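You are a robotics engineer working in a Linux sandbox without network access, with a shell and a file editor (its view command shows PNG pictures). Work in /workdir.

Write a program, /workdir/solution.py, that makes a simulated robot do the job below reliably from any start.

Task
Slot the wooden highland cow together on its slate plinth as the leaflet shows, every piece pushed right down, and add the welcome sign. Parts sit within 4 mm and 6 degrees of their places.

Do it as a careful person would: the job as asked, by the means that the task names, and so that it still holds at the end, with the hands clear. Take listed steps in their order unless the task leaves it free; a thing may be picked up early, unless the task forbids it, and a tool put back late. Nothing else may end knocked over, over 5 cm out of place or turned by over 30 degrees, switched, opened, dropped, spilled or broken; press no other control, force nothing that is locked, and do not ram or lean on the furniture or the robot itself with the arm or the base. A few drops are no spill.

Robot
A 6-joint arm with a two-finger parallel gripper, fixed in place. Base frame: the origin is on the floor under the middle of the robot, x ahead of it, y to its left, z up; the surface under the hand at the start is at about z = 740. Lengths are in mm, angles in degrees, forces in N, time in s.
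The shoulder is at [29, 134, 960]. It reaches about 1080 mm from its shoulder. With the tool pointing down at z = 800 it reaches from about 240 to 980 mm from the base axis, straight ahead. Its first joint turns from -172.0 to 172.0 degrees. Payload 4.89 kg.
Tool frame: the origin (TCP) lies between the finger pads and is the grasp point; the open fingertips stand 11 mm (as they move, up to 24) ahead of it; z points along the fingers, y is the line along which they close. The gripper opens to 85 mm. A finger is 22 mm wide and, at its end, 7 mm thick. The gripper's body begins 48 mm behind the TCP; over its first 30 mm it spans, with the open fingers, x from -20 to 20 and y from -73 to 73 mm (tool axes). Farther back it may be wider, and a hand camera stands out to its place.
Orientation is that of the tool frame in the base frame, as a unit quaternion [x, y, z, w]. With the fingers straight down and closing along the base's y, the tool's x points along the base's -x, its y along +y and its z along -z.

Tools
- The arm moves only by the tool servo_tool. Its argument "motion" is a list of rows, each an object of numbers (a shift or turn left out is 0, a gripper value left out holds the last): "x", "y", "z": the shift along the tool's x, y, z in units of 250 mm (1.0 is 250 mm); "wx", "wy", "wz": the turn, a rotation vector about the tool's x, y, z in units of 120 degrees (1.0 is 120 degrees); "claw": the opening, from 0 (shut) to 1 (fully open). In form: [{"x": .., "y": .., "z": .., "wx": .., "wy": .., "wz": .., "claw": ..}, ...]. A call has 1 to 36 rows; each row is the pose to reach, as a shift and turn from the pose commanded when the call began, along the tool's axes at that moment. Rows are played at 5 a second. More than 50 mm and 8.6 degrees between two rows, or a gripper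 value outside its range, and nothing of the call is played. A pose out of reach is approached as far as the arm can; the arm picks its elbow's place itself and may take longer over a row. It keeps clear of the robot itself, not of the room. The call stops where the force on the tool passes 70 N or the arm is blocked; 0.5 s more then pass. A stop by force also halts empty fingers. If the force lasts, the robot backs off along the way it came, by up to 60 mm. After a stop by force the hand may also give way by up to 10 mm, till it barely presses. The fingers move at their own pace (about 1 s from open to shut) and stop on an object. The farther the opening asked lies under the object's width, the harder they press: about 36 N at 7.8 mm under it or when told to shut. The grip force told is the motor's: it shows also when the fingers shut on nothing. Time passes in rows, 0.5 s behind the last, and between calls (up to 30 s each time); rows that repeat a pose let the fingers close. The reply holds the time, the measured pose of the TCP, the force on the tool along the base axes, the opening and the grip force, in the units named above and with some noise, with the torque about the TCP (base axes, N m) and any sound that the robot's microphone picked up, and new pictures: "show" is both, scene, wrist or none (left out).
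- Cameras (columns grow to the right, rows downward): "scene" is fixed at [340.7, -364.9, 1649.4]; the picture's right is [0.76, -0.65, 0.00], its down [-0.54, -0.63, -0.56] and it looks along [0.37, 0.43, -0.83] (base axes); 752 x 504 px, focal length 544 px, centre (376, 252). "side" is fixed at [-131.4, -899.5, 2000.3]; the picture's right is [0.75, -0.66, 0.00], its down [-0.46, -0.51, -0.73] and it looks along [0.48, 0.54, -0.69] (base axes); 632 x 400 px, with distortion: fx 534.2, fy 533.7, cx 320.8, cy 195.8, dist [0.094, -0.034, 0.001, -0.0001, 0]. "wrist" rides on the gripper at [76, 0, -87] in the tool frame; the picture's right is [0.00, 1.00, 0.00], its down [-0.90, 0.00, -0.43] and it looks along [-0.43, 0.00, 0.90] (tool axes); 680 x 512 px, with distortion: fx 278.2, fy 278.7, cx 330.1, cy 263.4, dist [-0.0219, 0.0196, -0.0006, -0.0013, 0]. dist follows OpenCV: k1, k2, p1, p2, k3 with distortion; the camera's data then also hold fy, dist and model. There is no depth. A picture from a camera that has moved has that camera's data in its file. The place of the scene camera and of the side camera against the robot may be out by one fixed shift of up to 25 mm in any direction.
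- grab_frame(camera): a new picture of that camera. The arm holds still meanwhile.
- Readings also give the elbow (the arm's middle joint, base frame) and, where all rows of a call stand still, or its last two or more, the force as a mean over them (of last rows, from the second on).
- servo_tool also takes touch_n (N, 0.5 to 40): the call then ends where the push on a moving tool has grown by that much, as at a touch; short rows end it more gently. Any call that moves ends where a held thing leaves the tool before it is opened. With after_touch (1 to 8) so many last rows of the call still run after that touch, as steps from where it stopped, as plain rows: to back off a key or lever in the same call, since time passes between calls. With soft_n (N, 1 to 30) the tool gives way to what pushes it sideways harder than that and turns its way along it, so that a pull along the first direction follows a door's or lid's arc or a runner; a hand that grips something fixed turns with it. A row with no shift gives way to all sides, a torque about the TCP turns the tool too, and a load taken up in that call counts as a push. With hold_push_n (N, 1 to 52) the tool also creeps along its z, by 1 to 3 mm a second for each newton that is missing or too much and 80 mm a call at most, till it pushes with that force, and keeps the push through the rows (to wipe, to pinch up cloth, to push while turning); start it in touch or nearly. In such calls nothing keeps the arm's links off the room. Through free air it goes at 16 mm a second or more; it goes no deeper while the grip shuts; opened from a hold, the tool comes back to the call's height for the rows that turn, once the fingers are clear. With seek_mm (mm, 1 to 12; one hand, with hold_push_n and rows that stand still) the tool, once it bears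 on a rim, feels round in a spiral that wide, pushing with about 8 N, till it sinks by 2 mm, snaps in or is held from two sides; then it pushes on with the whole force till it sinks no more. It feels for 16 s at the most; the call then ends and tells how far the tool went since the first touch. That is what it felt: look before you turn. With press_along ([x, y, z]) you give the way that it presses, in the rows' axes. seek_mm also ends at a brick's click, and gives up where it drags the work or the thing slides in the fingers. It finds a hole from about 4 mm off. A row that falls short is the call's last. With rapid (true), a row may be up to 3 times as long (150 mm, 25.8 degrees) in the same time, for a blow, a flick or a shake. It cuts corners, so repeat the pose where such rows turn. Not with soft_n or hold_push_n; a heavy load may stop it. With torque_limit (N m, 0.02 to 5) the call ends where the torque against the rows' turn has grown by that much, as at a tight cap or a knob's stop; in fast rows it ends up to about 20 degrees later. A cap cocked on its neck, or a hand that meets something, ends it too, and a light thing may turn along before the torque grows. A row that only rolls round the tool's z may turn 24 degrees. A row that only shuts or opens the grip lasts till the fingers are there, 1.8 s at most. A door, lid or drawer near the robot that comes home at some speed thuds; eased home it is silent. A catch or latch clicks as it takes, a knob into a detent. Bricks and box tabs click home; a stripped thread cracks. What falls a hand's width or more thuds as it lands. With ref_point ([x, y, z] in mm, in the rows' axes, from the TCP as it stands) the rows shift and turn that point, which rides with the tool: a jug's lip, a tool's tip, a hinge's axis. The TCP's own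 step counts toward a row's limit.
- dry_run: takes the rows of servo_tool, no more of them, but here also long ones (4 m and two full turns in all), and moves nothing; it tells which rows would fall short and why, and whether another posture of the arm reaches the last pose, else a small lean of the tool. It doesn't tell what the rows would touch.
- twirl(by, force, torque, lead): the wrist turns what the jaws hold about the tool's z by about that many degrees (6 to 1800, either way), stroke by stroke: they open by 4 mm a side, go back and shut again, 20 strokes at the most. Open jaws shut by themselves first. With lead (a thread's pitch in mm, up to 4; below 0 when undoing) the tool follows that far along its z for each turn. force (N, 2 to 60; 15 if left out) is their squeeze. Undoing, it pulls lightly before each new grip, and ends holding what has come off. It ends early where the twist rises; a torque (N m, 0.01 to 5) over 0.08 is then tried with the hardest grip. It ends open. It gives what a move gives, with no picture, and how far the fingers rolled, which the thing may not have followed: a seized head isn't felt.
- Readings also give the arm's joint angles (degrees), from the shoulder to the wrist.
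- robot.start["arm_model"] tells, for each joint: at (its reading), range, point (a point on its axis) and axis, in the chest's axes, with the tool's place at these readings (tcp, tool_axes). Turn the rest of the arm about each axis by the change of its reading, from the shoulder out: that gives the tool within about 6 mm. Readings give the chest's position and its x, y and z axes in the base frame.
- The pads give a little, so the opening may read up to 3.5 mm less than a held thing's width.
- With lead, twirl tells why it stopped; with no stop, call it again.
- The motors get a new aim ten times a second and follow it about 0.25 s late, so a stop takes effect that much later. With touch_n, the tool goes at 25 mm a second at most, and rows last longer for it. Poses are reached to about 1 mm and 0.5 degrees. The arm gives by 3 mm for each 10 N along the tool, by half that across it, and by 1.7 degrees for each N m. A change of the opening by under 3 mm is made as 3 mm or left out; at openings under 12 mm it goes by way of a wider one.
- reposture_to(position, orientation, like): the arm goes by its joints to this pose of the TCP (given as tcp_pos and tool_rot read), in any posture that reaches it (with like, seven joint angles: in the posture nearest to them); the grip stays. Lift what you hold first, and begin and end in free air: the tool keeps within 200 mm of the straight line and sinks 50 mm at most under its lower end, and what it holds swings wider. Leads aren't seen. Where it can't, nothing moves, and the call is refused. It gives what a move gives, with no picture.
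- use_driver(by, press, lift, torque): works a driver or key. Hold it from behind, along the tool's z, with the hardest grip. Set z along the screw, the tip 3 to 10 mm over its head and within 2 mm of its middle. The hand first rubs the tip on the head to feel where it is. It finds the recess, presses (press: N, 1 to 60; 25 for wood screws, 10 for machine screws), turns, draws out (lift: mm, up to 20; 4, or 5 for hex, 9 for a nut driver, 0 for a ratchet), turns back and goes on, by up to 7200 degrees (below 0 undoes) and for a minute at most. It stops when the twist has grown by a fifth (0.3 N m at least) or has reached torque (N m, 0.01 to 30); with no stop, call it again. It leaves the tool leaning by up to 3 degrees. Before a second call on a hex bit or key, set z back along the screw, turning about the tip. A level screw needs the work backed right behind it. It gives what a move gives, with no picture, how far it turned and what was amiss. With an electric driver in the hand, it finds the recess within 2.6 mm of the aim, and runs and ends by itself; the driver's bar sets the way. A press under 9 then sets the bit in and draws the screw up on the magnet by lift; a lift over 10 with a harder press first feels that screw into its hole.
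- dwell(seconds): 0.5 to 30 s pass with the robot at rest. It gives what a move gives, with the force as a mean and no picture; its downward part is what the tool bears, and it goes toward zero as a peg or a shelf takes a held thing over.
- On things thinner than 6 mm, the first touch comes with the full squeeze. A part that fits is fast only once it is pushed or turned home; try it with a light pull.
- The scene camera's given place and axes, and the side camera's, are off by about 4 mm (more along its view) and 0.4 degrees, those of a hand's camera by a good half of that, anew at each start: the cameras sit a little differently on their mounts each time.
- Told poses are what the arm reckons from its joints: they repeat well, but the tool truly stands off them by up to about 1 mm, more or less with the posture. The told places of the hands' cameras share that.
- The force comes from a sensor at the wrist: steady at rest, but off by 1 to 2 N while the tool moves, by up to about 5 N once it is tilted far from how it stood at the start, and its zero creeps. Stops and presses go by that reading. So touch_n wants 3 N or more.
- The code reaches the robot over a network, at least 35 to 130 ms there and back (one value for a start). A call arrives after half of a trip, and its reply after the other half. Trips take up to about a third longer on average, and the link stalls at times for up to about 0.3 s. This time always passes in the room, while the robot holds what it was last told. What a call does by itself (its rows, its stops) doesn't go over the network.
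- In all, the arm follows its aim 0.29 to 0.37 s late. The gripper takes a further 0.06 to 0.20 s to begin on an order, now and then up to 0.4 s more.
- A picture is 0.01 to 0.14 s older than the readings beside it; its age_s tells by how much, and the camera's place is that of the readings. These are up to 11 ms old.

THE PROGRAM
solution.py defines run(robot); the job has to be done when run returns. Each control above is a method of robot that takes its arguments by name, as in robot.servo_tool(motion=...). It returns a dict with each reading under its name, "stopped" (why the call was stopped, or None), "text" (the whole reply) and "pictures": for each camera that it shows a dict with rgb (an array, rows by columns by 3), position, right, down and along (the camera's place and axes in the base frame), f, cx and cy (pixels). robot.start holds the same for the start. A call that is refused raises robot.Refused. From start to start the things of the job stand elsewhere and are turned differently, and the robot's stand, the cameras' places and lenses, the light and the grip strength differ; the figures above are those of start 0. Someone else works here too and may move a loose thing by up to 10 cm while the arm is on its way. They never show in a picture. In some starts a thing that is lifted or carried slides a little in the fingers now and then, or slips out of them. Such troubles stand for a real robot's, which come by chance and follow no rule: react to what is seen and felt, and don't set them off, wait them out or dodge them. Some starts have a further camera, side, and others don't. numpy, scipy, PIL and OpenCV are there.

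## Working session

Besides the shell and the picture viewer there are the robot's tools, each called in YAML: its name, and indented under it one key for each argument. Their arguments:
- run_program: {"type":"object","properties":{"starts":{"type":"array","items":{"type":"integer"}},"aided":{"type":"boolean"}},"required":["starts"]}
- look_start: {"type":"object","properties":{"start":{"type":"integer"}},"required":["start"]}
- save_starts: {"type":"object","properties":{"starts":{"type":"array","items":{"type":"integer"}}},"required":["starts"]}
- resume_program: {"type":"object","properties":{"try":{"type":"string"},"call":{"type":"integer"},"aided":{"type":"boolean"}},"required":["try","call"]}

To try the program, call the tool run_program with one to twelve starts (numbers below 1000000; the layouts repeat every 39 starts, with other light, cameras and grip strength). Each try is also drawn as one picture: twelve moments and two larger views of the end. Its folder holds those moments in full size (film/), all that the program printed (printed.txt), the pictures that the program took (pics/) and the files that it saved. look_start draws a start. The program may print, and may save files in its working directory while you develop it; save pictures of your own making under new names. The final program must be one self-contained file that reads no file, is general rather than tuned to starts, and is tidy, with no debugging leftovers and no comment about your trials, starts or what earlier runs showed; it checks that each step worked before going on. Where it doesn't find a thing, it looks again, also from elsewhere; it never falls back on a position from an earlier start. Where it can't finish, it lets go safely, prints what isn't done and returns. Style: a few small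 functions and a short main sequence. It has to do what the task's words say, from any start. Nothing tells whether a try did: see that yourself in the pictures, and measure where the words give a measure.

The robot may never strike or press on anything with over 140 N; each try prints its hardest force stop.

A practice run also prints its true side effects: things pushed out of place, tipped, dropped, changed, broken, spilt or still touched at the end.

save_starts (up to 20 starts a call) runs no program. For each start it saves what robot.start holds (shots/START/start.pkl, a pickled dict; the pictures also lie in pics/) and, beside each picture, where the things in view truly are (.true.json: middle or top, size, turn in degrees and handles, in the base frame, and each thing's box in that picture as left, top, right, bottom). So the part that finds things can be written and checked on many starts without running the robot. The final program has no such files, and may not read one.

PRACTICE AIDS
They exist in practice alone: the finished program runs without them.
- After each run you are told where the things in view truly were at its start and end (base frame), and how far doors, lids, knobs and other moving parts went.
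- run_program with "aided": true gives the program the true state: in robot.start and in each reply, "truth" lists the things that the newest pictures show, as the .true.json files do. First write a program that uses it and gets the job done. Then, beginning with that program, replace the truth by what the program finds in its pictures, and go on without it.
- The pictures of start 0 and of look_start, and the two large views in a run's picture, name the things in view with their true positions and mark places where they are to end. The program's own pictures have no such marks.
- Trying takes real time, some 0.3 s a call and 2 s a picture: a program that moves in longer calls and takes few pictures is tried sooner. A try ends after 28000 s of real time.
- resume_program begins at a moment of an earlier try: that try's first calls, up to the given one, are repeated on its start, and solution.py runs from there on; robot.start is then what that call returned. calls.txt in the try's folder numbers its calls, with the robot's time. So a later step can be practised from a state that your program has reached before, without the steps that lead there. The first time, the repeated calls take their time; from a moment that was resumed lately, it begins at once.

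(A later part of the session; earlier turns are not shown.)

```bash
cd /workdir && cat src/h_job.py
```

```text
# ---------------------------------------------------------------- the job

def across(y, z):
    return at(0, y - 10, z)


# In the leaflet's order: the piece, its seat on the plinth, the height of the rim of its slot, and how near
# to its seat it has to come to be surely in that slot.
STEPS = [('legs', at(0, y, FOOT), PLINTH_TOP, 7) for y in LEG_SLOTS] + [
    ('backbone', across(0, 60) @ rz(90), 95, 13),
    ('large rib', across(12, 49), 125, 19), ('large rib', across(-12, 49), 125, 19),
    ('medium rib', across(36, 53), 125, 19), ('medium rib', across(-36, 53), 125, 19),
    ('small rib', across(60, 58), 125, 19), ('small rib', across(-60, 58), 125, 19),
    ('horns', across(83, 93), 135, 16), ('face', across(104, 80), 135, 21),
    ('muzzle', across(146, 70), 107, 11), ('fringe', across(125, 106), 135, 11),
    ('sign', at(SIGN_SLOT, 0, FOOT) @ rz(-90), PLINTH_TOP, 0), ('tail', across(-84, 66), 125, 19)]
AROUND = (0, 0), (0, 1.5), (0, -1.5), (3.5, 0), (-3.5, 0), (-1.5, -0.7), (1.5, 0.7), (7, 0), (-7, 0)


class Job:
    def __init__(self, robot):
        self.arm = Arm(robot)
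        self.bench = Bench(self.arm)
        self.plinth = self.bench.plinth
        self.misses = 0         # how often the fingers have failed to take up the piece in work
        self.piece = None       # the piece in work
        self.hand = None        # the tool's pose in that piece's frame, while it is held

    def check_hold(self):
        if not self.arm.holds:
            raise Trouble(f'the {self.piece.name} is not in the hand')

    def grip(self, hand):
        self.arm.move(opening=0, rest=5)
        print(' grip', self.piece.name, self.arm.reply['opening'])
        self.hand = hand
        self.piece.leave()
        self.check_hold()

    def pick(self, mouth):
        """Takes the piece out of its slot, in a grip with which it can be brought to the mouth of its seat."""
        arm, bench, piece = self.arm, self.bench, self.piece
        depth = piece.shape.high[2] - GRIPS[piece.name][1]
        for _ in range(3):
            hand, tip, astride, tipped = plan_grip(piece, bench.measure(piece), mouth)
            hover = leaned(astride @ at(z=-depth - 12) if tip else at(z=depth + 12) @ astride)
            opening = 16 + depth * abs(np.tan(np.radians(tip)))
            arm.move(leaned(raised(hover, bench.skyline() + TIP + 15)), opening=opening)
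            if bench.stays(piece.stand, arm.look(hover, step=30)):
                break
        else:
            raise Trouble(f'the {piece.stand.name} does not stay in its place')
        if not arm.move(astride, step=5, rest=1, touch_n=6):
            arm.move(hover, step=10)
            raise Trouble(f'the fingers did not get round the {piece.name}')
        if tip:
            arm.move(tipped @ hand, opening=12, step=3)
        print(' tip', tip, 'tilt', np.degrees(np.arcsin(hand[0, 2])))
        self.grip(hand)
        arm.move(tipped @ at(z=25) @ hand, step=6)
        self.check_hold()

    def carry(self, stand, local):
        """Takes the held piece high over a pose on the stand, and sees that the stand is in its place."""
        arm, bench = self.arm, self.bench
        for _ in range(3):
            over = leaned(raised(stand.pose @ local, bench.skyline() + 15) @ self.hand)
            arm.rise(over[2, 3])
            self.check_hold()
            view = arm.look(over)
            self.check_hold()
            if bench.stays(stand, view):
                return
            bench.follow(stand, turn=yaw_of(over @ DOWN) - yaw_of(stand.pose), height=over[2, 3] + 20)

    def try_slot(self, seat, clearance):
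        """Lowers the held piece toward the seat. Gives the way that is left."""
        arm, mouth = self.arm, at(z=clearance) @ seat @ self.hand
        if arm.aim[2, 3] < mouth[2, 3] - 1:
            arm.move(raised(arm.aim, mouth[2, 3]), step=10)
        arm.settle(mouth, step=15)
        left = arm.lower(seat @ self.hand)
        self.check_hold()
        return left

    def insert(self, seat, clearance, slack):
        """Lowers the held piece into a slot, trying round about where it meets a rim."""
        centre, stops = np.zeros(2), []
        for shift in AROUND:
            left = self.try_slot(seat @ at(*(centre + shift)), clearance)
            print(' insert', self.piece.name, centre + shift, left, self.arm.reply['contact_force'])
            if left < slack:
                return
            if stops and left < min(stops) - 6:
                centre = centre + shift
            stops.append(left)
        raise Trouble(f'the {self.piece.name} does not go into the slot')

    def slot_in(self, seat, rim, slack):
        arm, (_, z, lowest) = self.arm, GRIPS[self.piece.name]
        short = max(0, lowest + 11 * abs(self.hand[0, 2]) - seat[2, 3] - z)
        self.carry(self.plinth, seat)
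        self.insert(self.plinth.pose @ seat @ at(z=short), rim + 18 - seat[2, 3] - short, max(2.5, slack - short))
        # Between two ribs there is just room for a finger, if it keeps a little to the outer one.
        outward = 1.2 * np.sign(seat[1, 3] + 10) * (rim > 100)
        arm.move(at(*outward * self.plinth.pose[:3, 1]) @ arm.aim, opening=12.3, rest=3)

    def press(self):
        """Pushes the piece down with the shut fingers, and feels that its top is at the right height."""
        arm, piece = self.arm, self.piece
        height = {'horns': 56.5, 'backbone': 65}.get(piece.name, piece.shape.high[2])
        point = self.plinth.pose @ piece.slot @ at(0, 5 * (piece.name == 'muzzle'), height)
        lift = max(25, arm.aim[2, 3] + 8 - TIP - point[2, 3])
        above = leaned(point @ at(z=lift) @ rz(180 * (piece.name in LONG)) @ DOWN @ at(z=-TIP))
        arm.move(raised(arm.aim, above[2, 3]), step=10)
        arm.move(above, opening=0, rest=2)
        goal = at(z=-lift) @ above
        arm.move(at(z=25) @ goal)
        arm.lower(goal)
        # Beyond the legs, a firm push would tip the backbone.
        arm.move(at(z=-6 if abs(piece.slot[1, 3] + 10) < 50 else -1) @ arm.aim, step=3, rest=2)
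        high = arm.pose[2, 3] - goal[2, 3]
        print(' press', piece.name, high, arm.reply['contact_force'])
        arm.move(at(z=25) @ goal, step=15)
        if high > 2.5:
            raise Trouble(f'the {piece.name} does not go right down')

    # ------------------------------------------------------------ the sign, whose slot the ribs overhang

    def sign_at(self, x, z):
        """The sign on the plinth, leaning to the front, with the front edge of its foot at x and z."""
        return at(x, 0, z) @ rz(-90) @ rx(20) @ at(y=THICK / 2)

    def finger_at(self, x, z, lean, opening):
        """The tool's pose that has the front finger's tip at x and z on the plinth."""
        return self.plinth.pose @ at(x, -38, z) @ ry(-lean) @ at(opening / 2, 0, TIP) @ rz(90) @ DOWN

    def slot_sign(self):
        """Wedges the leaning sign in its slot, and tips it upright with one finger."""
        arm = self.arm

        def held_at(x, z, y=0):
            return self.plinth.pose @ at(y=y) @ self.sign_at(x, z) @ self.hand

        self.carry(self.plinth, self.sign_at(-110, 50))
        arm.move(held_at(-110, 50))
        arm.settle(held_at(-65, 34), step=10)
        arm.move(held_at(-65, 14), step=1.5, touch_n=4)
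        self.check_hold()
        slid = arm.pose[2, 3] - held_at(-65, PLINTH_TOP)[2, 3]
        print(' sign slid', slid)
        self.hand = at(z=slid / np.cos(np.radians(20))) @ self.hand
        for x, y in (0, 0), (-1, 0), (-0.5, 1.3), (-0.5, -1.3), (-1, 0):
            arm.move(at(z=5) @ arm.aim, step=4)
            arm.settle(held_at(x - 57.2, 24, y), step=4)
            arm.move(held_at(x - 57.2, 14, y), step=1.5, touch_n=4)
            t = apply(inv(self.plinth.pose) @ arm.pose @ inv(self.hand), (0, -3, 0))
            arm.move(held_at(x - 59.3, 15.8, y), step=2, rest=2)
            print(' sign wedge', t, apply(inv(self.plinth.pose) @ arm.pose @ inv(self.hand), (0, -3, 0)), arm.reply['contact_force'])
            self.check_hold()
            if arm.pose[2, 3] < arm.aim[2, 3] + 1.7:
                break
        arm.move(self.finger_at(-67.1, 41.2, 26, 14), opening=14, rest=2)
        for lean in 35, 52:
            arm.move(self.finger_at(-67.1, 41.2, lean, 14), turn=5, rest=1)
        arm.move(self.finger_at(-58.3, 39, 52, 14), step=1.5, rest=3)
        arm.move(self.finger_at(-75, 55, 52, 14), step=8)

    def press_sign(self):
        arm, away = self.arm, self.finger_at(-110, 185, 20, 0)
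        if arm.aim[2, 3] > away[2, 3] - 50:
            arm.move(away)
        arm.move(self.finger_at(-75, 55, 55, 0), opening=0, rest=2)
        arm.move(self.finger_at(-52, 55, 55, 0))
        arm.move(self.finger_at(-52, 42, 55, 0), step=2, rest=1, touch_n=8)
        high = arm.pose[2, 3] - self.finger_at(-52, 47.7, 55, 0)[2, 3]
        print(' sign press', high, arm.reply['contact_force'])
        arm.move(self.finger_at(-80, 65, 55, 0), step=15)
        arm.move(away @ rz(45))
        if abs(high) > 2.5:
            raise Trouble('the sign is not in its slot')

    # ------------------------------------------------------------ when a piece goes astray

    def plan_shift(self, grips):
        """Of the grips (hand, opening), the first with which the piece can be stood in a slot, or else be laid over
        the table's edge, where it can be taken by its faces. Gives it with the goal and the slot's place."""
        bench, shape = self.bench, self.piece.shape
        slots = [(stand.pose @ slot, (stand, slot)) for stand, slot in bench.free_slots(self.piece)]
        for goal, place in slots + [(pose, None) for pose in bench.ledges(shape)]:
            points = bench.obstacles(goal[:3, 3])
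            if is_free(shape, goal, points):
                for hand, opening in grips:
                    if (opening < 20 or not place) and can_come(goal @ hand, opening, points):
                        return hand, opening, goal, place

    def set_down(self, opening, goal, place):
        """Brings the held piece to a slot, or to the table's edge, and lets go of it."""
        arm = self.arm
        arm.swing(goal @ self.hand)
        self.check_hold()
        if place:
            self.carry(*place)
            goal = place[0].pose @ place[1]
            on_top = self.try_slot(goal @ at(y=10), 35)
            self.insert(goal, on_top + 8, on_top - 6)
            self.piece.enter(*place)
        else:
            self.try_slot(goal, 15)
        arm.move(opening=opening, rest=3)
        arm.move(arm.aim @ at(z=-30), step=15)
        arm.unwind()

    def drag(self, pose):
        """Slides a piece that can't be gripped where it lies, with the fingertips on its face."""
        arm, shape = self.arm, self.piece.shape
        plan = plan_drag(shape, pose, self.bench.obstacles(apply(pose, shape.centre)), self.bench.edge)
        print(' fetch drag', plan and (plan[0][:3, 3], plan[0][:3, 2], plan[1]))
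        if not plan:
            raise Stuck(f'there is no way to take the {self.piece.name}')
        tool, shift = plan
        arm.swing(tool @ at(z=-50))
        arm.settle(tool @ at(z=-50), step=30, opening=0)
        arm.move(tool @ at(z=8), step=3, touch_n=4)
        arm.move(at(*shift) @ arm.aim, step=4, hold_push_n=6)
        print(' fetch dragged', arm.pose[:3, 3], arm.reply['contact_force'], arm.reply['stopped'])
        arm.aim = arm.pose
        arm.move(arm.aim @ at(z=-50), step=15)

    def fetch(self, pose):
        """Takes the piece from where it lies, one stage on toward a slot."""
        arm, shape = self.arm, self.piece.shape
        grips = grips_on(shape, pose, self.bench.obstacles(apply(pose, shape.centre)), self.misses)
        plan = grips and self.plan_shift(grips)
        print(' fetch', len(grips), *((' axis', (pose @ plan[0])[:3, 2], 'at', apply(plan[0], (0, 0, tip_at(plan[1]))), plan[1], 'to', plan[3] and plan[3][0].name, (plan[2] @ plan[0])[:3, 3], (plan[2] @ plan[0])[:3, 2]) if plan else ()))
        if not plan:
            return self.drag(pose)
        hand, opening, goal, place = plan
        hover = pose @ hand @ at(z=-30)
        self.misses += 1
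        arm.swing(hover)
        arm.settle(hover, step=30, opening=opening)
        arm.move(pose @ hand, step=4, rest=1, touch_n=6)
        if norm((arm.aim - pose @ hand)[:3, 3]) > (7 if opening < 20 else 3):
            arm.move(hover, step=10)
            raise Trouble(f'the fingers did not get round the {self.piece.name}')
        self.grip(inv(pose) @ arm.aim)
        if not 4 < opening - arm.reply['opening'] < 17:
            arm.move(opening=opening, rest=3)
            arm.move(hover, step=8)
            raise Trouble(f'the {self.piece.name} is not held as planned')
        arm.move(at(z=30) @ arm.aim if is_level(hover) else hover, step=8)
        self.check_hold()
        self.misses -= 1
        self.set_down(opening, goal, place)

    def rescue(self, seat):
        """Takes a piece that stands nowhere one stage on toward a slot, unless it is found in one."""
        if self.arm.holds:
            plan = self.plan_shift([(self.hand, 16 if self.arm.reply['opening'] < 12 else 85)])
            if not plan:
                raise Stuck(f'there is no place for the {self.piece.name}')
            return self.set_down(*plan[1:])
        pose, place = self.bench.locate(self.piece, seat)
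        self.piece.enter(*place) if place else self.fetch(pose)

    # ------------------------------------------------------------ the steps

    def place(self, seat, rim, slack):
        piece, plinth = self.piece, self.plinth
        if piece.stand is not plinth:
            self.pick(raised(plinth.pose @ seat, TABLE + rim + 20))
            self.slot_sign() if piece.name == 'sign' else self.slot_in(seat, rim, slack)
            piece.enter(plinth, seat)
        if piece.name != 'legs':
            self.press_sign() if piece.name == 'sign' else self.press()
        point = apply(plinth.pose @ seat, (0, -60 * (piece.name == 'sign'), 0))
        if not self.bench.is_seated(piece, self.arm.look_at(point, yaw_of(plinth.pose), (-60, 60), 965)):
            raise Trouble(f'the {piece.name} does not sit right')

    def add(self, name, seat, rim, slack):
        """One step of the leaflet. After any trouble the piece is looked for, and the step tried again."""
        goal = (self.plinth.pose @ seat)[:3, 3]
        self.piece = min((piece for stand in self.bench.stands[1:] for piece in stand.pieces if piece.name == name),
                         key=lambda piece: norm((piece.stand.pose @ piece.slot)[:3, 3] - goal))
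        self.misses = 0
        for _ in range(16):
            try:
                if self.piece.stand:
                    return self.place(seat, rim, slack)
                self.rescue(seat)
            except Trouble as trouble:
                print(f'! Trouble: {trouble}')
                self.piece.leave()
        raise Stuck(f'the {name} could not be put in')

    def let_go(self):
        """Puts down before the plinth what the hand still holds, and takes the hand clear."""
        arm = self.arm
        if arm.holds:
            arm.unwind()
            down = at(*apply(self.plinth.pose, (-170, 0, TIP))) @ DOWN
            arm.move(raised(down, HIGH))
            arm.move(down, step=8, touch_n=6)
            arm.move(opening=min(85, arm.reply['opening'] + 20), rest=3)
        arm.rise(1020)


def run(robot):
    job = Job(robot)
    done = 0
    try:
        job.bench.survey([step[0] for step in STEPS if step[0] not in LONG])
        for step in STEPS:
            job.add(*step)
            done += 1
        print('Done')
    except (Stuck, Trouble, robot.Refused) as trouble:
        print(f'Not done, as {trouble}:', ', '.join(step[0] for step in STEPS[done:]))
    job.let_go()
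```

```bash
cd /workdir && cat src/a_geom.py src/b_kit.py src/e_arm.py src/f_grips.py
```

```text
"""Slots the wooden highland cow together on its plinth and adds the welcome sign.

Lengths are in mm, angles in degrees, poses are 4 x 4 matrices in the base frame.
Things are found by fitting the edges of their shapes to the wrist camera's pictures.
"""
import itertools

import cv2
import numpy as np
from scipy.ndimage import gaussian_filter
from scipy.optimize import least_squares, linear_sum_assignment
from scipy.spatial import cKDTree
from scipy.spatial.distance import cdist
from scipy.spatial.transform import Rotation

# ---------------------------------------------------------------- poses

inv = np.linalg.inv
norm = np.linalg.norm


def at(x=0.0, y=0.0, z=0.0):
    pose = np.eye(4)
    pose[:3, 3] = x, y, z
    return pose


def twist(v):
    """The pose of a shift v[:3] and a rotation vector v[3:]."""
    pose = at(*v[:3])
    pose[:3, :3] = cv2.Rodrigues(np.radians(np.array(v[3:], float)))[0]
    return pose


def pose_of(position, matrix):
    pose = at(*position)
    pose[:3, :3] = matrix
    return pose


def untwist(pose):
    return np.r_[pose[:3, 3], Rotation.from_matrix(pose[:3, :3]).as_rotvec(degrees=True)]


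def rx(angle):
    return twist([0, 0, 0, angle, 0, 0])


def ry(angle):
    return twist([0, 0, 0, 0, angle, 0])


def rz(angle):
    return twist([0, 0, 0, 0, 0, angle])


def apply(pose, points):
    return np.asarray(points) @ pose[:3, :3].T + pose[:3, 3]


def about(point, turn):
    return at(*point) @ turn @ inv(at(*point))


def raised(pose, height):
    return at(z=max(0, height - pose[2, 3])) @ pose


def yaw_of(pose):
    return np.degrees(np.arctan2(pose[1, 0], pose[0, 0]))


X, Y, Z, RX, RY, RZ = np.eye(6)


# ---------------------------------------------------------------- the kit

TABLE = 740.0
THICK = 6.0       # of every piece
SLOT = 6.8        # width of every slot
FOOT = 6.0        # height of the slots' floors over the table, in holders and plinth
PLINTH_TOP = 20.0


class Shape:
    """An outline in the x-z plane of `frame`, with a thickness along its y."""

    def __init__(self, outline, thickness=THICK, frame=np.eye(4), holes=(), above=-1e3):
        self.outline = np.array(outline, float)
        self.to_flat = inv(frame)
        (x0, z0), (x1, z1) = self.outline.min(0), self.outline.max(0)
        self.low, self.high = np.array([x0, -thickness / 2, z0]), np.array([x1, thickness / 2, z1])
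        solid = np.zeros((int(4 * (z1 - z0)) + 2, int(4 * (x1 - x0)) + 2), np.uint8)
        cv2.fillPoly(solid, [np.int32(4 * (self.outline - (x0, z0)))], 1)
        self.solid = cv2.erode(solid, np.ones((5, 5)), borderValue=0) > 0
        self.face = np.insert(np.argwhere(solid[2::4, 2::4].T) + (x0 + 0.5, z0 + 0.5), 1, 0, axis=1)
        self.centre = self.face.mean(0)
        ends = []
        for loop in [self.outline, *map(np.array, holes)]:
            for before, a, b in zip(np.roll(loop, 1, 0), loop, np.roll(loop, -1, 0)):
                near, far = (a[0], self.low[1], a[1]), (a[0], self.high[1], a[1])
                ends += [(near, (b[0], near[1], b[1])), (far, (b[0], far[1], b[1]))]
                if (a - before) @ (b - a) < 0.8 * norm(a - before) * norm(b - a):
                    ends.append((near, far))
        points, steps = [], []
        for a, b in apply(frame, ends):
            count = max(1, round(norm(b - a) / 2.5))
            if min(a[2], b[2]) > above:
                points += [a + (b - a) * (k + 0.5) / count for k in range(count)]
                steps += [(b - a) / count] * count
        self.points, self.steps = np.array(points), np.array(steps)

    def body(self, pose):
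        """Points all through the shape, a few mm apart."""
        layers = np.linspace(self.low[1], self.high[1], int(self.high[1] / 2) + 2)
        return apply(pose @ inv(self.to_flat), self.face[::11, None] + layers[:, None] * Y[:3]).reshape(-1, 3)

    def hides(self, pose, eye, points):
        """Which of the points this shape hides from the eye."""
        local = self.to_flat @ inv(pose)
        eye = apply(local, eye)
        rays = apply(local, points) - eye + 1e-9
        a, b = (self.low + 0.4 - eye) / rays, (self.high - 0.4 - eye) / rays
        enter, leave = np.minimum(a, b).max(1).clip(0), np.maximum(a, b).min(1).clip(max=1)
        hidden = enter < leave
        depth = np.linspace(enter[hidden], leave[hidden], 14)
        cells = np.int32(4 * (eye + depth[..., None] * rays[hidden] - self.low))
        hidden[hidden] = self.solid[cells[..., 2], cells[..., 0]].any(0)
        return hidden


def mirrored(half):
    return half + [(-x, z) for x, z in half[::-1] if x]


def slotted(side, depth):
    """A symmetric piece: `side` runs up from its foot, the slot opens downward."""
    return Shape(mirrored([(SLOT / 2, depth), (SLOT / 2, 2), (SLOT / 2 + 2, 0)] + side))


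def dome(width, height, shaggy=True):
    w = width / 2
    curve = np.array([(0, 1), (.31, .988), (.584, .938), (.776, .854), (.892, .741), (.969, .595), (1, .38)])
    curve = curve[::-1] * (w, height)
    side = []
    for x in np.arange(11, w - 8, 9) if shaggy else ():
        side += [(x - 2.5, 0), (x, 7), (x + 2.5, 0)]
    side += [(w - 5, 0), (w, 7)]
    for z in np.arange(16, 0.6 * height, 11) if shaggy else ():
        lower, upper = np.interp([z - 4.5, z], curve[:, 1], curve[:, 0])
        side += [(lower, z - 4.5), (upper - 4.5, z + 2), (upper, z)]
    return side + [(x, z) for x, z in curve if z > side[-1][1] + 2]


def notch(x, rim, floor, way):
    """A slot at x with a chamfered mouth, for an outline that runs along `way` (+1 or -1)."""
    w, inward = way * SLOT / 2, np.sign(floor - rim) * 2
    return [(x - w - 2 * way, rim), (x - w, rim + inward), (x - w, floor),
            (x + w, floor), (x + w, rim + inward), (x + w + 2 * way, rim)]


def backbone():
    outline = [(-95, 7.6), (-88.6, 0)] + notch(-48, 0, 17, 1) + notch(48, 0, 17, 1)
    outline += [(72.5, 0), (84.6, 18), (156, 20.5), (156, 47)] + notch(146, 47, 32, -1) + [(136, 47), (133, 75)]
    for x, floor in (125, 61), (104, 50), (83, 55):
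        outline += notch(x, 75, floor, -1)
    outline += [(74.2, 75), (69.7, 65)]
    for x in 60, 36, 12, -12, -36, -60, -84:
        outline += notch(x, 65, 42, -1)
    return Shape(outline + [(-95, 59.7)])


def holder(length, width, slots):
    """A block with slots along its x."""
    outline = [(-width / 2, 18), (-width / 2, 0), (width / 2, 0), (width / 2, 18)]
    for y in sorted(slots, reverse=True):
        outline += [(y + SLOT / 2, 18), (y + SLOT / 2, FOOT), (y - SLOT / 2, FOOT), (y - SLOT / 2, 18)]
    return Shape(outline, length, rz(90), above=17)


def box(x, y, width, length):
    return [(x + i * width / 2, y + j * length / 2) for i, j in ((-1, -1), (1, -1), (1, 1), (-1, 1))]


# A piece's origin is the middle of its foot (the backbone's: between its legs), z is up.
SHAPES = {
    'legs': Shape(mirrored([(8, 44), (14, 34), (14, 0), (33, 0), (35, 2), (35, 16), (29, 89), (5.4, 89),
                            (3.4, 87), (3.4, 71)])),
    'backbone': backbone(),
    'large rib': slotted(dome(94, 97), 53),
    'medium rib': slotted(dome(84, 86), 49),
    'small rib': slotted(dome(72, 74), 44),
    'horns': slotted([(16, 0), (20.5, 5), (20.5, 37), (23, 40), (41, 40), (59.5, 49.5), (66, 70), (53, 58.5),
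                      (38, 52.5), (0, 56.5)], 22),
    'face': slotted([(17, 0), (26, 25), (26, 41), (41, 40), (46, 47.5), (27, 57), (16.5, 68)], 30),
    'muzzle': slotted(dome(42, 43, shaggy=False), 22),
    'fringe': slotted(dome(54, 47), 15),
    'sign': Shape(mirrored([(49, 0), (50, 1), (50, 34), (46, 38)])),
    'tail': slotted(dome(48, 64), 36),
}
LEG_SLOTS, SIGN_SLOT = (38, -58), -56
# The plinth's origin is on the table under its middle; y points to the head, the sign is toward -x.
PLINTH = Shape(box(0, 0, 140, 260), PLINTH_TOP, at(z=PLINTH_TOP / 2) @ rx(-90), above=PLINTH_TOP - 1,
               holes=[box(0, y, 70.8, SLOT) for y in LEG_SLOTS] + [box(SIGN_SLOT, 0, SLOT, 101.8)])
RIM = Shape(box(0, 0, 13, 600), 2, at(6.5, 0, -1) @ rx(-90), above=-1)      # the strip along the table's front edge
RACK_PITCH = 34


# ---------------------------------------------------------------- the arm

DOWN = ry(180)    # the fingers point down and the camera is toward -x
SHOULDER = 60, 0, 960
CLEAR = 955.0     # with the TCP at this height, the empty hand passes over everything of the kit
HIGH = 1035.0     # and at this one, over the leaflet too
OPEN_AIR = at(670, 60, 1080)
# The level hand on either side of the turn at which the wrist goes over, with the arm's joint angles there.
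BEFORE_TURN = OPEN_AIR @ rz(100) @ ry(90) @ rz(180), [-27, 41, 0, 63, 15, 37, 0]
AFTER_TURN = OPEN_AIR @ ry(90) @ rz(180), [-12, 2, 0, 120, 31, -78, 0]


class Trouble(Exception):
    """A step didn't work, and may be tried again."""


class Stuck(Exception):
    """The job can't go on."""


def is_level(pose):
    return pose[2, 2] > -0.4


def wrist_at(pose):
    """The middles of the wrist's joints, from the hand inward. A level hand hangs under the wrist."""
    outer = apply(pose, (0, 0, -242))
    x, y, _ = outer - SHOULDER
    across = rz(np.degrees(np.arctan2(y, x) - np.arcsin(min(1, 134 / np.hypot(x, y)))))[:3, 1]
    link = np.cross(pose[:3, 2], across)
    link *= 100 / norm(link) * (-np.sign(link[2]) if is_level(pose) else 1)
    return np.array([outer, outer - link, outer - link - 134 * across])


def reachable(pose):
    """Whether the arm is long enough for the pose, and its wrist keeps off its stops and the robot's body."""
    outer, middle, inner = wrist_at(pose)
    axis, across = pose[:3, 2], (middle - inner) / 134
    if is_level(pose):
        free = abs(axis[2]) < 0.15 and np.cross(axis, across)[2] > 0.4 and norm(outer[:2] - (100, -40)) > 245
    else:
        free = abs(axis @ across) < 0.83 and pose[:3, 0] @ (outer - middle) < 96
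    return free and norm(inner - SHOULDER) < 804


def leaned(pose, pivot=None):
    """The pose, leaned toward the robot about the pivot (or the fingertips) till the arm reaches it."""
    x, y, z = apply(pose, (0, 0, TIP)) if pivot is None else pivot
    frame = at(x, y, z) @ rz(np.degrees(np.arctan2(y, x)))
    poses = [frame @ ry(-angle) @ inv(frame) @ pose for angle in range(50)]
    return next(filter(reachable, poses), pose)


def plain(pose):
    """High over the pose's place, pointing down, and with the wrist midway between its stops."""
    x, y, z = pose[:3, 3]
    return leaned(at(x, y, max(z, HIGH)) @ rz(np.degrees(np.arctan2(y, x)) - 10) @ DOWN)


def tip_at(opening):
    """How far the fingertips stand ahead of the TCP."""
    return TIP - 13.2 * ((opening - 10) / 75) ** 2


def clashes(tool, opening, points):
    """Whether the hand or the wrist meets any of the points."""
    local = apply(inv(tool), points)
    if cdist(wrist_at(tool), points[local[:, 2] < -100]).min(initial=100) < 62:
        return True
    x, y, z = local[(np.abs(local[:, :2]) < 105).all(1)].T
    back, aside = tip_at(opening) - z, np.abs(y) - opening / 2
    inside = np.abs(x) < np.interp(back, (40, 41, 100, 101), (12, 21, 21, 50))
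    inside &= aside < np.interp(back, (0, 7, 40, 46), (8, 16, 16, 37))
    camera = (x > 0) & (x < 105) & (np.abs(y) < 40) & (z < -60)
    return (inside & (back > 1.5) & ((aside > -1) | (back > 40)) | camera).any()


class Arm:
    """Keeps track of the commanded pose, `aim`, from which the rows of a call are counted."""

    def __init__(self, robot):
        self.robot, self.reply, self.mount = robot, robot.start, np.eye(4)
        self.aim, self.shut = self.pose, False

    @property
    def pose(self):
        return pose_of(self.reply['tcp_pos'], Rotation.from_quat(self.reply['tool_rot']).as_matrix())

    @property
    def holds(self):
        return self.shut and self.reply['opening'] > 3

    def move(self, goal=None, opening=None, step=45, turn=8, rest=0, **options):
        """Goes straight to the goal, by rows of `step` mm and `turn` degrees. Tells whether nothing stopped it."""
        way = np.zeros(6) if goal is None else untwist(inv(self.aim) @ goal)
        count = int(np.clip(np.ceil(max(norm(way[:3]) / step, norm(way[3:]) / turn)), 1, 36 - rest))
        grip = {} if opening is None else {'claw': float(opening) / 85}
        rows = [dict(zip(('x', 'y', 'z', 'wx', 'wy', 'wz'), (way * share / np.repeat((250, 120), 3)).tolist()), **grip)
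                for share in np.minimum(np.arange(1, count + rest + 1) / count, 1)]
        self.reply = self.robot.servo_tool(motion=rows, **options)
        self.shut = self.shut if opening is None else opening == 0
        stopped = self.reply['stopped']
        if 'measured one' in (stopped or '') or 'out of reach' in self.reply['text']:
            self.aim = self.pose
            return False
        if stopped:
            got = untwist(inv(self.aim) @ self.pose)[:3]
            way = way * np.clip(got @ way[:3] / (way[:3] @ way[:3] + 1e-9), 0, 1)
        self.aim = self.aim @ twist(way)
        return not stopped

    def settle(self, goal, **options):
        """Goes to a goal in free air, and brings the aim in line with the measured pose there."""
        if self.move(goal, rest=1, **options):
            self.aim = self.aim @ twist(untwist(inv(self.aim) @ self.pose) * np.repeat((0.7, 0.3), 3))

    def look(self, goal, **options):
        self.settle(goal, show='wrist', **options)
        return View(self.reply['pictures']['wrist'], self.pose, self.reply['opening'], self.mount)

    def rise(self, height=CLEAR):
        if self.aim[2, 3] < height - 2:
            self.move(leaned(raised(self.aim, height)))

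    def turn_over(self, start, end, like):
        """Turns the wrist over, in open air."""
        self.move(pose_of(OPEN_AIR[:3, 3], self.aim[:3, :3]))
        self.move(start)
        turn = Rotation.from_matrix(end[:3, :3]).as_quat()
        self.reply = self.robot.reposture_to(position=end[:3, 3].tolist(), orientation=turn.tolist(), like=like)
        self.aim = self.pose if self.reply['stopped'] else end

    def unwind(self):
        """Goes up, and lets the fingers point down."""
        self.rise(HIGH)
        if self.reply['joint angles'][5] < 0:
            self.turn_over(AFTER_TURN[0], *BEFORE_TURN)
        self.move(plain(self.aim))

    def swing(self, goal):
        """Goes high over a goal that may be turned in any way."""
        self.unwind()
        if is_level(goal):
            self.turn_over(BEFORE_TURN[0], *AFTER_TURN)
            self.move(pose_of(OPEN_AIR[:3, 3], goal[:3, :3]))
        else:
            self.move(plain(goal))
        self.move(leaned(raised(goal, HIGH)))

    def look_at(self, point, yaw, sides, height=CLEAR):
        """Views of the point from above, with the hand so far to each side."""
        self.rise(height - 10)
        above = at(*point[:2], height) @ rz(yaw) @ DOWN
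        return [self.look(leaned(above @ at(-25, side), point)) for side in sides]

    def lower(self, goal, push=4):
        """Goes down to the goal by touch, with a light push where it sticks. Gives the way that is left."""
        while not self.move(goal, step=3, touch_n=8) and self.pose[2, 3] > goal[2, 3] + 1.5:
            stuck = self.pose[2, 3]
            self.move(at(z=-push) @ self.aim, step=2, rest=2)
            if self.pose[2, 3] > stuck - push / 2:
                break
        return self.pose[2, 3] - goal[2, 3]


# ---------------------------------------------------------------- grips

# Where the fingertips hold a standing piece (x, z), and how low over the table they fit in between its neighbours.
GRIPS = {'legs': (0, 64, 0), 'backbone': (0, 40, 0), 'large rib': (0, 72, 126.5), 'medium rib': (0, 64, 126.5),
         'small rib': (-17, 52, 114), 'horns': (0, 36, 136.5), 'face': (0, 50, 144), 'muzzle': (-17, 25, 102),
         'fringe': (0, 30, 143), 'sign': (38, 25, 0), 'tail': (0, 45, 126.5)}
LONG = 'backbone', 'sign'     # these have holders of their own, and go along the plinth


def plan_grip(piece, rest, mouth):
    """The tool's pose on a standing piece, and how far its holder is to be tipped, to stay in reach at both ends."""
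    x, z, _ = GRIPS[piece.name]
    for angle in sorted(range(-42, 43), key=abs):
        tilt, tip = (angle, 0) if piece.stand.slots else (0, angle)
        hand = at(x, 0, z) @ ry(tilt) @ rz(180 * (piece.name in LONG)) @ DOWN @ at(z=-TIP)
        tipped = rest @ about((0, -15 * np.sign(tip), -FOOT), rx(tip))
        astride = rest @ about((x, 0, (z + piece.shape.high[2]) / 2), rx(tip)) @ hand
        if all(map(reachable, (astride, tipped @ at(z=40) @ hand, mouth @ hand))):
            return hand, tip, astride, tipped
    raise Trouble(f'the {piece.name} is out of reach')


def strips(shape):
    """The finger-wide strips of a shape, in all directions: a cost, the strip's frame, and its points' x and z."""
    for angle in range(-180, 180, 15):
        for side in range(-120, 121, 10):
            frame = at(*shape.centre) @ ry(angle) @ at(side)
            x, _, z = apply(inv(frame), shape.face).T
            if np.ptp(x[np.abs(x) < 11] if (np.abs(x) < 3).any() else 0) > 18:
                yield abs(angle), abs(side), frame, x[np.abs(x) < 11], z[np.abs(x) < 11]


def pinches(shape):
    """Grips on the shape's faces: their cost, the tool's pose in the shape's frame, and the opening to come with."""
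    for angle, side, frame, _, z in strips(shape):
        for depth, turn in itertools.product((24, 16, 10), (0, 180)):
            if (z > z.max() - depth).sum() > 13 * depth:
                yield angle + side + 3 * (24 - depth), frame @ at(z=z.max() - depth) @ rz(turn) @ DOWN @ at(z=-TIP), 16


def clamps(shape):
    """Grips on the shape's edges, in the same form. Edges that run along the pads cost least."""
    for _, side, frame, x, z in strips(shape):
        width, flat = np.ptp(z) + 1, min(np.ptp(x[z > z.max() - 1.6]), np.ptp(x[z < z.min() + 1.6]))
        if width < 79 and flat > 4.5:
            for face, lean, roll in itertools.product((90, -90), (0, 20, -20, 40, -40), (0, 3, -3)):
                sink = THICK / 2 - 0.5 - 11 * np.sin(np.radians(abs(lean))) - abs(roll) / 3
                tips = frame @ at(z=(z.max() + z.min()) / 2) @ rx(face) @ at(z=sink) @ ry(lean) @ rx(57 * roll / width)
                cost = side + abs(lean) + 15 * abs(roll) + 600 / flat
                yield cost, tips @ at(z=-tip_at(width)), min(85, width + 12)


def hooks(shape):
    """Grips with the corner of one finger in the shape's slot, in the same form."""
    z = shape.face[np.abs(shape.face[:, 0]) < 2, 2]
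    opening = np.ptp(z) + 12
    if z.min() > 40:
        for face, turn, side in itertools.product((90, -90), (0, 180), (1, -1)):
            corner = at(z=(z.max() + z.min()) / 2) @ ry(turn) @ rx(face) @ at(z=2 - THICK / 2) @ ry(45 * side)
            yield 120, corner @ at(11 * side, 0, -tip_at(opening)), opening


def is_free(shape, pose, points, way=(0, 0, 1)):
    """Whether the shape can be drawn out of the pose this way and then be lifted, or come in the same way."""
    face = apply(pose, shape.centre + 0.92 * (shape.face[::7] - shape.centre))
    tree = cKDTree(points[(points[:, 2] > face[:, 2].min() + 2) & (norm(points - face.mean(0), axis=1) < 200)])
    shifts = (min(far, 30) * np.array(way) + (0, 0, max(0, far - 30)) for far in range(10, 140, 4))
    return all(np.isfinite(tree.query(face + shift, distance_upper_bound=2)[0]).sum() < 4 for shift in shifts)


def can_come(tool, opening, points):
    """Whether the hand can come down behind the pose, go straight to it, and rise from it."""
    hover = tool @ at(z=-30)
    poses = [tool, hover, at(z=30) @ hover, at(z=70) @ hover]
    if -0.6 < tool[2, 2] < -0.15 or not all(map(reachable, poses)):
        return False
    return not any(clashes(pose, opening, points) for pose in poses)


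def plan_drag(shape, pose, others, edge):
    """The tool's pose with the shut fingers on the shape, and the shift that takes the shape to more room."""
    centre, body = apply(pose, shape.centre), shape.body(pose)[:, :2]
    tree = cKDTree(others[others[:, 2] > TABLE + 2, :2])

    def room(shift):
        return sum(tree.query(body + share * shift[:2])[0].clip(max=30).mean() for share in (0.3, 0.6, 1))

    shifts = [apply(rz(angle), (50, 0, 0)) for angle in range(0, 360, 15)]
    shifts = sorted((shift for shift in shifts if apply(inv(edge), centre + shift)[0] > 40), key=room)[:-6:-1]
    for lean, shift, yaw in itertools.product((0, 20, -20, 35, -35), shifts, (0, 45, -45, 90, -90)):
        tool = at(*centre) @ at(z=THICK / 2) @ rz(yaw) @ ry(lean) @ DOWN @ at(z=-TIP)
        if can_come(at(z=5) @ tool, 0, others) and can_come(at(*shift) @ at(z=5) @ tool, 0, others):
            return tool, shift


def grips_on(shape, pose, others, attempt):
    """The ways (hand, opening) to take the shape from the pose: the best first, but shuffled more at each attempt."""
    random = np.random.default_rng(attempt)
    points = np.vstack([others, shape.body(pose)])
    grips = sorted([*pinches(shape), *clamps(shape), *hooks(shape)],
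                   key=lambda grip: grip[0] + 60 * (pose @ grip[1])[2, 2] + (10 + 40 * attempt) * random.random())
    return list(itertools.islice(((hand, opening) for _, hand, opening in grips if can_come(pose @ hand, opening, points)
                                  and is_free(shape, pose, others, -(pose @ hand)[:3, 2])), 150))
```

```bash
cd /workdir && cat src/g_bench.py; cat res.py; cat hook.py
```

```text
# ---------------------------------------------------------------- the bench

def rack(count):
    slots = RACK_PITCH * (np.arange(count) - (count - 1) / 2)
    return Stand('rack', holder(100, RACK_PITCH * count - 2, slots), [at(0, y, FOOT) for y in slots])


class Bench:
    """What is known of the things on the table, and the ways to look at them."""

    def __init__(self, arm):
        self.arm, self.edge, self.first_scan = arm, None, []
        self.plinth = Stand('plinth', PLINTH)
        self.racks = [rack(6), rack(7)]
        self.holders = [Stand("backbone's holder", holder(170, 44, [0])), Stand("sign's holder", holder(120, 44, [0]))]
        self.stands = [self.plinth, *self.racks, *self.holders]
        for name, stand, x in zip(LONG, self.holders, (5, 0)):
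            Piece(name, stand, at(x, 0, FOOT))

    def things(self, but=None):
        return [thing for stand in self.stands if stand is not but for thing in stand.things(but)]

    def skyline(self):
        return max(pose[2, 3] + shape.points[:, 2].max() for shape, pose in self.things())

    def obstacles(self, near):
        """Points all through the things, the table and the place of the leaflet, round about a point."""
        table = level_grid(near[:2], (200, 200), TABLE)[::2, ::2].reshape(-1, 3)
        inward = apply(inv(self.edge), table)[:, 0]
        front = [table[np.abs(inward + 2) < 4] - (0, 0, depth) for depth in (6, 12, 20, 40)]
        leaflet = [(175 + 0.4 * z, y, 120 + z) for y in range(-300, 301, 20) for z in range(0, 150, 20)]
        points = np.vstack([shape.body(pose) for shape, pose in self.things()] + [apply(self.plinth.pose, leaflet)])
        return np.vstack([points[norm(points - near, axis=1) < 380], table[inward > -6], *front])

    def scan(self, shift=0):
        """Views of the whole table, from three rows of places."""
        self.arm.unwind()
        self.arm.move(opening=85)
        views = [self.arm.look(leaned(at(x, y, HIGH) @ at(shift, shift) @ rz(yaw) @ DOWN))
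                 for x, first, last, yaw in ((830, -390, 480, 90), (960, 420, -450, 0), (650, -510, 360, -90))
                 for y in np.linspace(first, last, 6)]
        self.arm.unwind()
        return views

    def find_plinth(self, views):
        plinth = self.plinth
        (plinth.pose, score), = arrange(views, [plinth])
        if score > 0.4:
            near = [self.arm.look(leaned(plinth.pose @ at(z=z) @ rz(yaw) @ DOWN))
                    for z, yaw in ((280, 90), (170, 90), (170, 0), (170, -90), (280, 0))]
            if calibrate(near, plinth, self.arm.mount):
                print('plinth', plinth.pose[:2, 3], yaw_of(plinth.pose), 'mount', untwist(self.arm.mount))
                return
        plinth.pose = None

    def find_edge(self, views):
        """The table's front edge, before the plinth."""
        fits = [fit(views, self.plinth.pose @ at(x), [(RIM, np.eye(4))], [15 * X, 2 * RZ]) for x in range(-330, -120, 20)]
        self.edge = max(fits, key=lambda found: found[1])[0]
        print(' edge', untwist(inv(self.plinth.pose) @ self.edge), sorted({round(float(f[1]), 2) for f in fits})[-3:])

    def survey(self, names):
        """Finds the stands, and which of the named pieces is where in the racks."""
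        self.first_scan = self.scan()
        for views in self.first_scan[:6], self.first_scan, None:
            views = views or self.first_scan + self.scan(-60)
            if self.plinth.pose is None:
                self.find_plinth(views)
            found = arrange(views, self.stands[1:])
            if self.plinth.pose is not None and min(score for _, score in found) > 0.3:
                break
        else:
            raise Stuck('the kit was not found')
        for stand, (pose, _), way in zip(self.stands[1:], found, (X, X, None, -Y)):
            stand.pose = pose if way is None or pose[:3, 0] @ way[:3] > 0 else pose @ rz(180)
        self.find_edge(views)
        for view in self.first_scan:
            view.slopes.clear()     # from now on these views are only compared with
        views = [view for stand in self.racks for view in self.follow(stand, sides=(-130, 0, 130), height=980)]
        identify(views, self.racks, names)

    def follow(self, stand, point=(0, 0, 20), turn=0, sides=(-70, 70), height=CLEAR):
        """Looks at a point of the stand, and measures anew where it is, even if it has been moved."""
        for _ in range(4):
            known, yaw = stand.pose, yaw_of(stand.pose)
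            views = self.arm.look_at(apply(known, point), yaw + turn, sides, height)
            others = self.things(but=stand)
            pose, score = placings(views, stand, [known], others)[0]
            nearby = candidates(views, stand.shape, known[:2, 3], (250, 250), yaw + np.arange(-44, 45, 2.0), 5)
            rivals = placings(views, stand, nearby, others)
            print(' follow', stand.name, untwist(inv(known) @ pose)[[0, 1, 5]], score, max([s for p, s in rivals if norm(p[:3, 3] - pose[:3, 3]) > 5] + [0.]))
            if rivals and rivals[0][1] > score + 0.05:
                pose, score = rivals[0]
            if score < 0.25:
                sides, height = (-150, 0, 150), HIGH
                continue
            stand.pose = pose
            if norm(pose[:3, 3] - known[:3, 3]) < 20:
                return views
            print('! moved', stand.name)
        raise Trouble(f'the {stand.name} was not found')

    def stays(self, stand, view):
        pose, score = placings([view], stand, [stand.pose], self.things(but=stand))[0]
        print(' stays', stand.name, untwist(inv(stand.pose) @ pose)[[0, 1, 5]], score)
        return score > 0.22 and norm((inv(stand.pose) @ pose)[:2, 3] / (7 if stand in self.holders else 4, 3)) < 1

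    def measure(self, piece):
        """Where in its slot the piece stands, and how it leans."""
        stand, (x, z, _) = piece.stand, GRIPS[piece.name]
        views = self.follow(stand, apply(piece.local, (x, 0, z)), yaw_of(piece.slot) + 180 * (piece.name in LONG))
        pose, score = fit_in_slot(views, piece.shape, stand.pose @ piece.slot, self.things(piece))
        print(' measure', piece.name, untwist(inv(stand.pose @ piece.slot) @ pose)[[0, 3]], score)
        if score < 0.2:
            raise Trouble(f'the {piece.name} is not in its slot')
        piece.local = inv(stand.pose) @ pose
        piece.colour = np.median(piece.colours(views, pose, self.things(piece)), axis=0)
        return pose

    def is_seated(self, piece, views):
        pose = self.plinth.pose @ piece.slot
        found, score = fit(views, pose, [(piece.shape, np.eye(4))], [3 * X, 3 * Y, 8 * Z], self.things(piece))
        print(' seat', piece.name, untwist(inv(pose) @ found)[:3], score)
        return score > 0.25 and np.abs((inv(pose) @ found)[:3, 3]).max() < 5

    def refit(self, views):
        """Measures anew the stands and the pieces in them, which a falling piece may have shifted."""
        for stand in self.stands[1:]:
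            pose, score = placings(views, stand, [stand.pose], self.things(but=stand))[0]
            stand.pose = pose if score > 0.3 else stand.pose
            for piece in stand.pieces:
                pose, score = fit(views, stand.pose @ piece.local, [(piece.shape, np.eye(4))], [15 * X, 5 * RX],
                                  self.things(piece))
                piece.local = inv(stand.pose) @ pose if score > 0.3 else piece.local

    def locate(self, piece, seat):
        """Looks all over the table for a piece that went astray. Gives its pose, and its place (stand, slot)
        if it stands where it was taken from, or in its seat."""
        places = piece.home, (self.plinth, seat)
        for again in False, True:
            views = self.scan()
            for stand, slot in places if again else ():
                views += self.arm.look_at((stand.pose @ slot)[:3, 3], 0, (-110, 110), 990)
            self.refit(views)
            things, slots = self.things(), [stand.pose @ slot for stand, slot in places]
            for view in views:
                view.ignore(things)
            found = [(*fit_in_slot(views, piece.shape, slot, things), place) for slot, place in zip(slots, places)]
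            found = [(pose, score + 0.06, place) for pose, score, place in found
                     if place is piece.home or norm(pose[:3, 3] - slots[1][:3, 3]) < 4]
            for view, before in zip(views, self.first_scan):
                view.compare(before)
            space = EdgeSpace(views, things)
            found += [(*fit_freely(views, piece.shape, pose, things), None) for pose in guesses(space, piece.shape, slots)]
            found = [(pose, score * piece.likeness(views, pose, things), place) for pose, score, place in found]
            pose, score, place = max(found, key=lambda item: item[1])
            print(' locate', piece.name, *['%s %.2f %s |' % (np.int32(apply(p, piece.shape.centre)), s, c and c[0].name) for p, s, c in sorted([f for f in found if f[2] or f[0] is pose] + sorted([f for f in found if norm(f[0][:3, 3] - pose[:3, 3]) > 25], key=lambda f: -f[1])[:1], key=lambda f: -f[1])], 'up %.2f' % pose[2, 1])
            if score > 0.23:
                return pose, place
        raise Stuck(f'the {piece.name} was not found')

    def free_slots(self, piece):
        """Where the piece could be stood, as (stand, slot), the nearest to the robot first."""
        free = [(rack, slot @ rz(180 * (piece.name in LONG))) for rack in self.racks for slot in rack.slots
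                if all(norm(other.slot[:3, 3] - slot[:3, 3]) > 10 for other in rack.pieces)]
        return sorted(free + [piece.home], key=lambda place: norm((place[0].pose @ place[1])[:2, 3]))

    def ledges(self, shape):
        """Poses in which the shape lies over the table's edge where a level hand can come, first with its top outward."""
        places = [self.edge @ at(y=y) for y in sorted(range(-440, 441, 40), key=abs)]
        places = [place for place in places if reachable(place @ at(-70) @ ry(90))]
        for angle, place, face in itertools.product((0, 60, -60, 120, -120, 180), places, (90, -90)):
            turned = rz(face) @ rx(-face) @ ry(angle) @ at(*-shape.centre)
            inward = max(6, -35 - apply(turned, shape.face)[:, 0].min())
            yield place @ at(inward, 0, THICK / 2) @ turned
import sys,re,numpy as np
for d in sys.argv[1:]:
    L=open(d+'/log.txt').read().split('\n');print('==',d,L[0][:110])
    for l in L:
        w=l.split()
        if len(w)<2: continue
        f=[float(x) for x in re.findall(r'-?\d+\.\d*',l)]
        odd=w[1] in('!','stop','Not','sign') and not (w[1]=='stop' and w[2]=='slot_sign')
        if w[1]=='insert': odd=abs(f[2])>1.5 or f[0] or f[1] or max(map(abs,f[3:]))>3
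        if w[1]=='press': odd=f[0]>0.6 or f[0]<-2.5
        if w[1]=='seat': odd=max(map(abs,f[:3]))>2.2 or f[3]<0.33
        if w[1]=='stays': odd=max(map(abs,f[:2]))>1.6 or f[3]<0.33
        if w[1]=='follow': odd=max(map(abs,f[:2]))>3 or f[3]<0.36 or f[3]-f[4]<0.05
        if w[1]=='measure': odd=abs(f[0])>1.3 or abs(f[1])>1 or max(f[2:])<0.28
        if w[1]=='tip': odd=w[2]!='0' or abs(f[0])>12
        if w[1] in('locate','fetch','edge'): odd=True
        if odd: print('  ',' '.join(w)[:130])


# ---- dev hook
import pickle as _pk, builtins as _bi, sys as _sys
np.set_printoptions(suppress=True, precision=2, linewidth=200)
_LOG = open('log.txt', 'w'); _OUT = open('data.pkl', 'wb'); _N = [0]; _TRUTH = [None]
def print(*A):
    t = ' '.join('%.2f' % a if isinstance(a, (float, np.floating)) else str(a) for a in A)
    _LOG.write('#%d ' % _N[0] + t + '\n'); _LOG.flush()
    if t.startswith(('Not done', '!', 'Done')): _bi.print(t[:500])
_move, _look = Arm.move, Arm.look
def _m(self, goal=None, *a, **k):
    ok = _move(self, goal, *a, **k); _N[0] += 1; r = self.reply
    if not ok:
        print('  stop', _sys._getframe(1).f_code.co_name, r['tcp_pos'], r['opening'], r['contact_force'], (r['stopped'] or 'OUT OF REACH')[:70])
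    return ok
def _l(self, goal, **k):
    v = _look(self, goal, **k); r = self.reply; c = dict(r['pictures']['wrist']); c['rgb'] = cv2.imencode('.png', c['rgb'])[1]
    f = _sys._getframe(1); tags = []
    while f and f.f_code.co_name != 'run':
        if not f.f_code.co_name.startswith('<'): tags.append(f.f_code.co_name)
        f = f.f_back
    _pk.dump(dict(tag=' '.join(tags), cam=c, truth=r.get('truth'), tcp=r['tcp_pos'], rot=r['tool_rot'], opening=r['opening'], call=_N[0], mount=self.mount), _OUT); _OUT.flush()
    return v
Arm.move, Arm.look = _m, _l
_locate = Bench.locate
def _loc(self, piece, seat):
    _pk.dump(dict(state=dict(stands=[(s.name, s.pose, [(p.name, p.slot, p.local) for p in s.pieces]) for s in self.stands], edge=self.edge, name=piece.name, home=(self.stands.index(piece.home[0]), piece.home[1]), seat=seat), call=_N[0]), _OUT)
    return _locate(self, piece, seat)
Bench.locate = _loc
```

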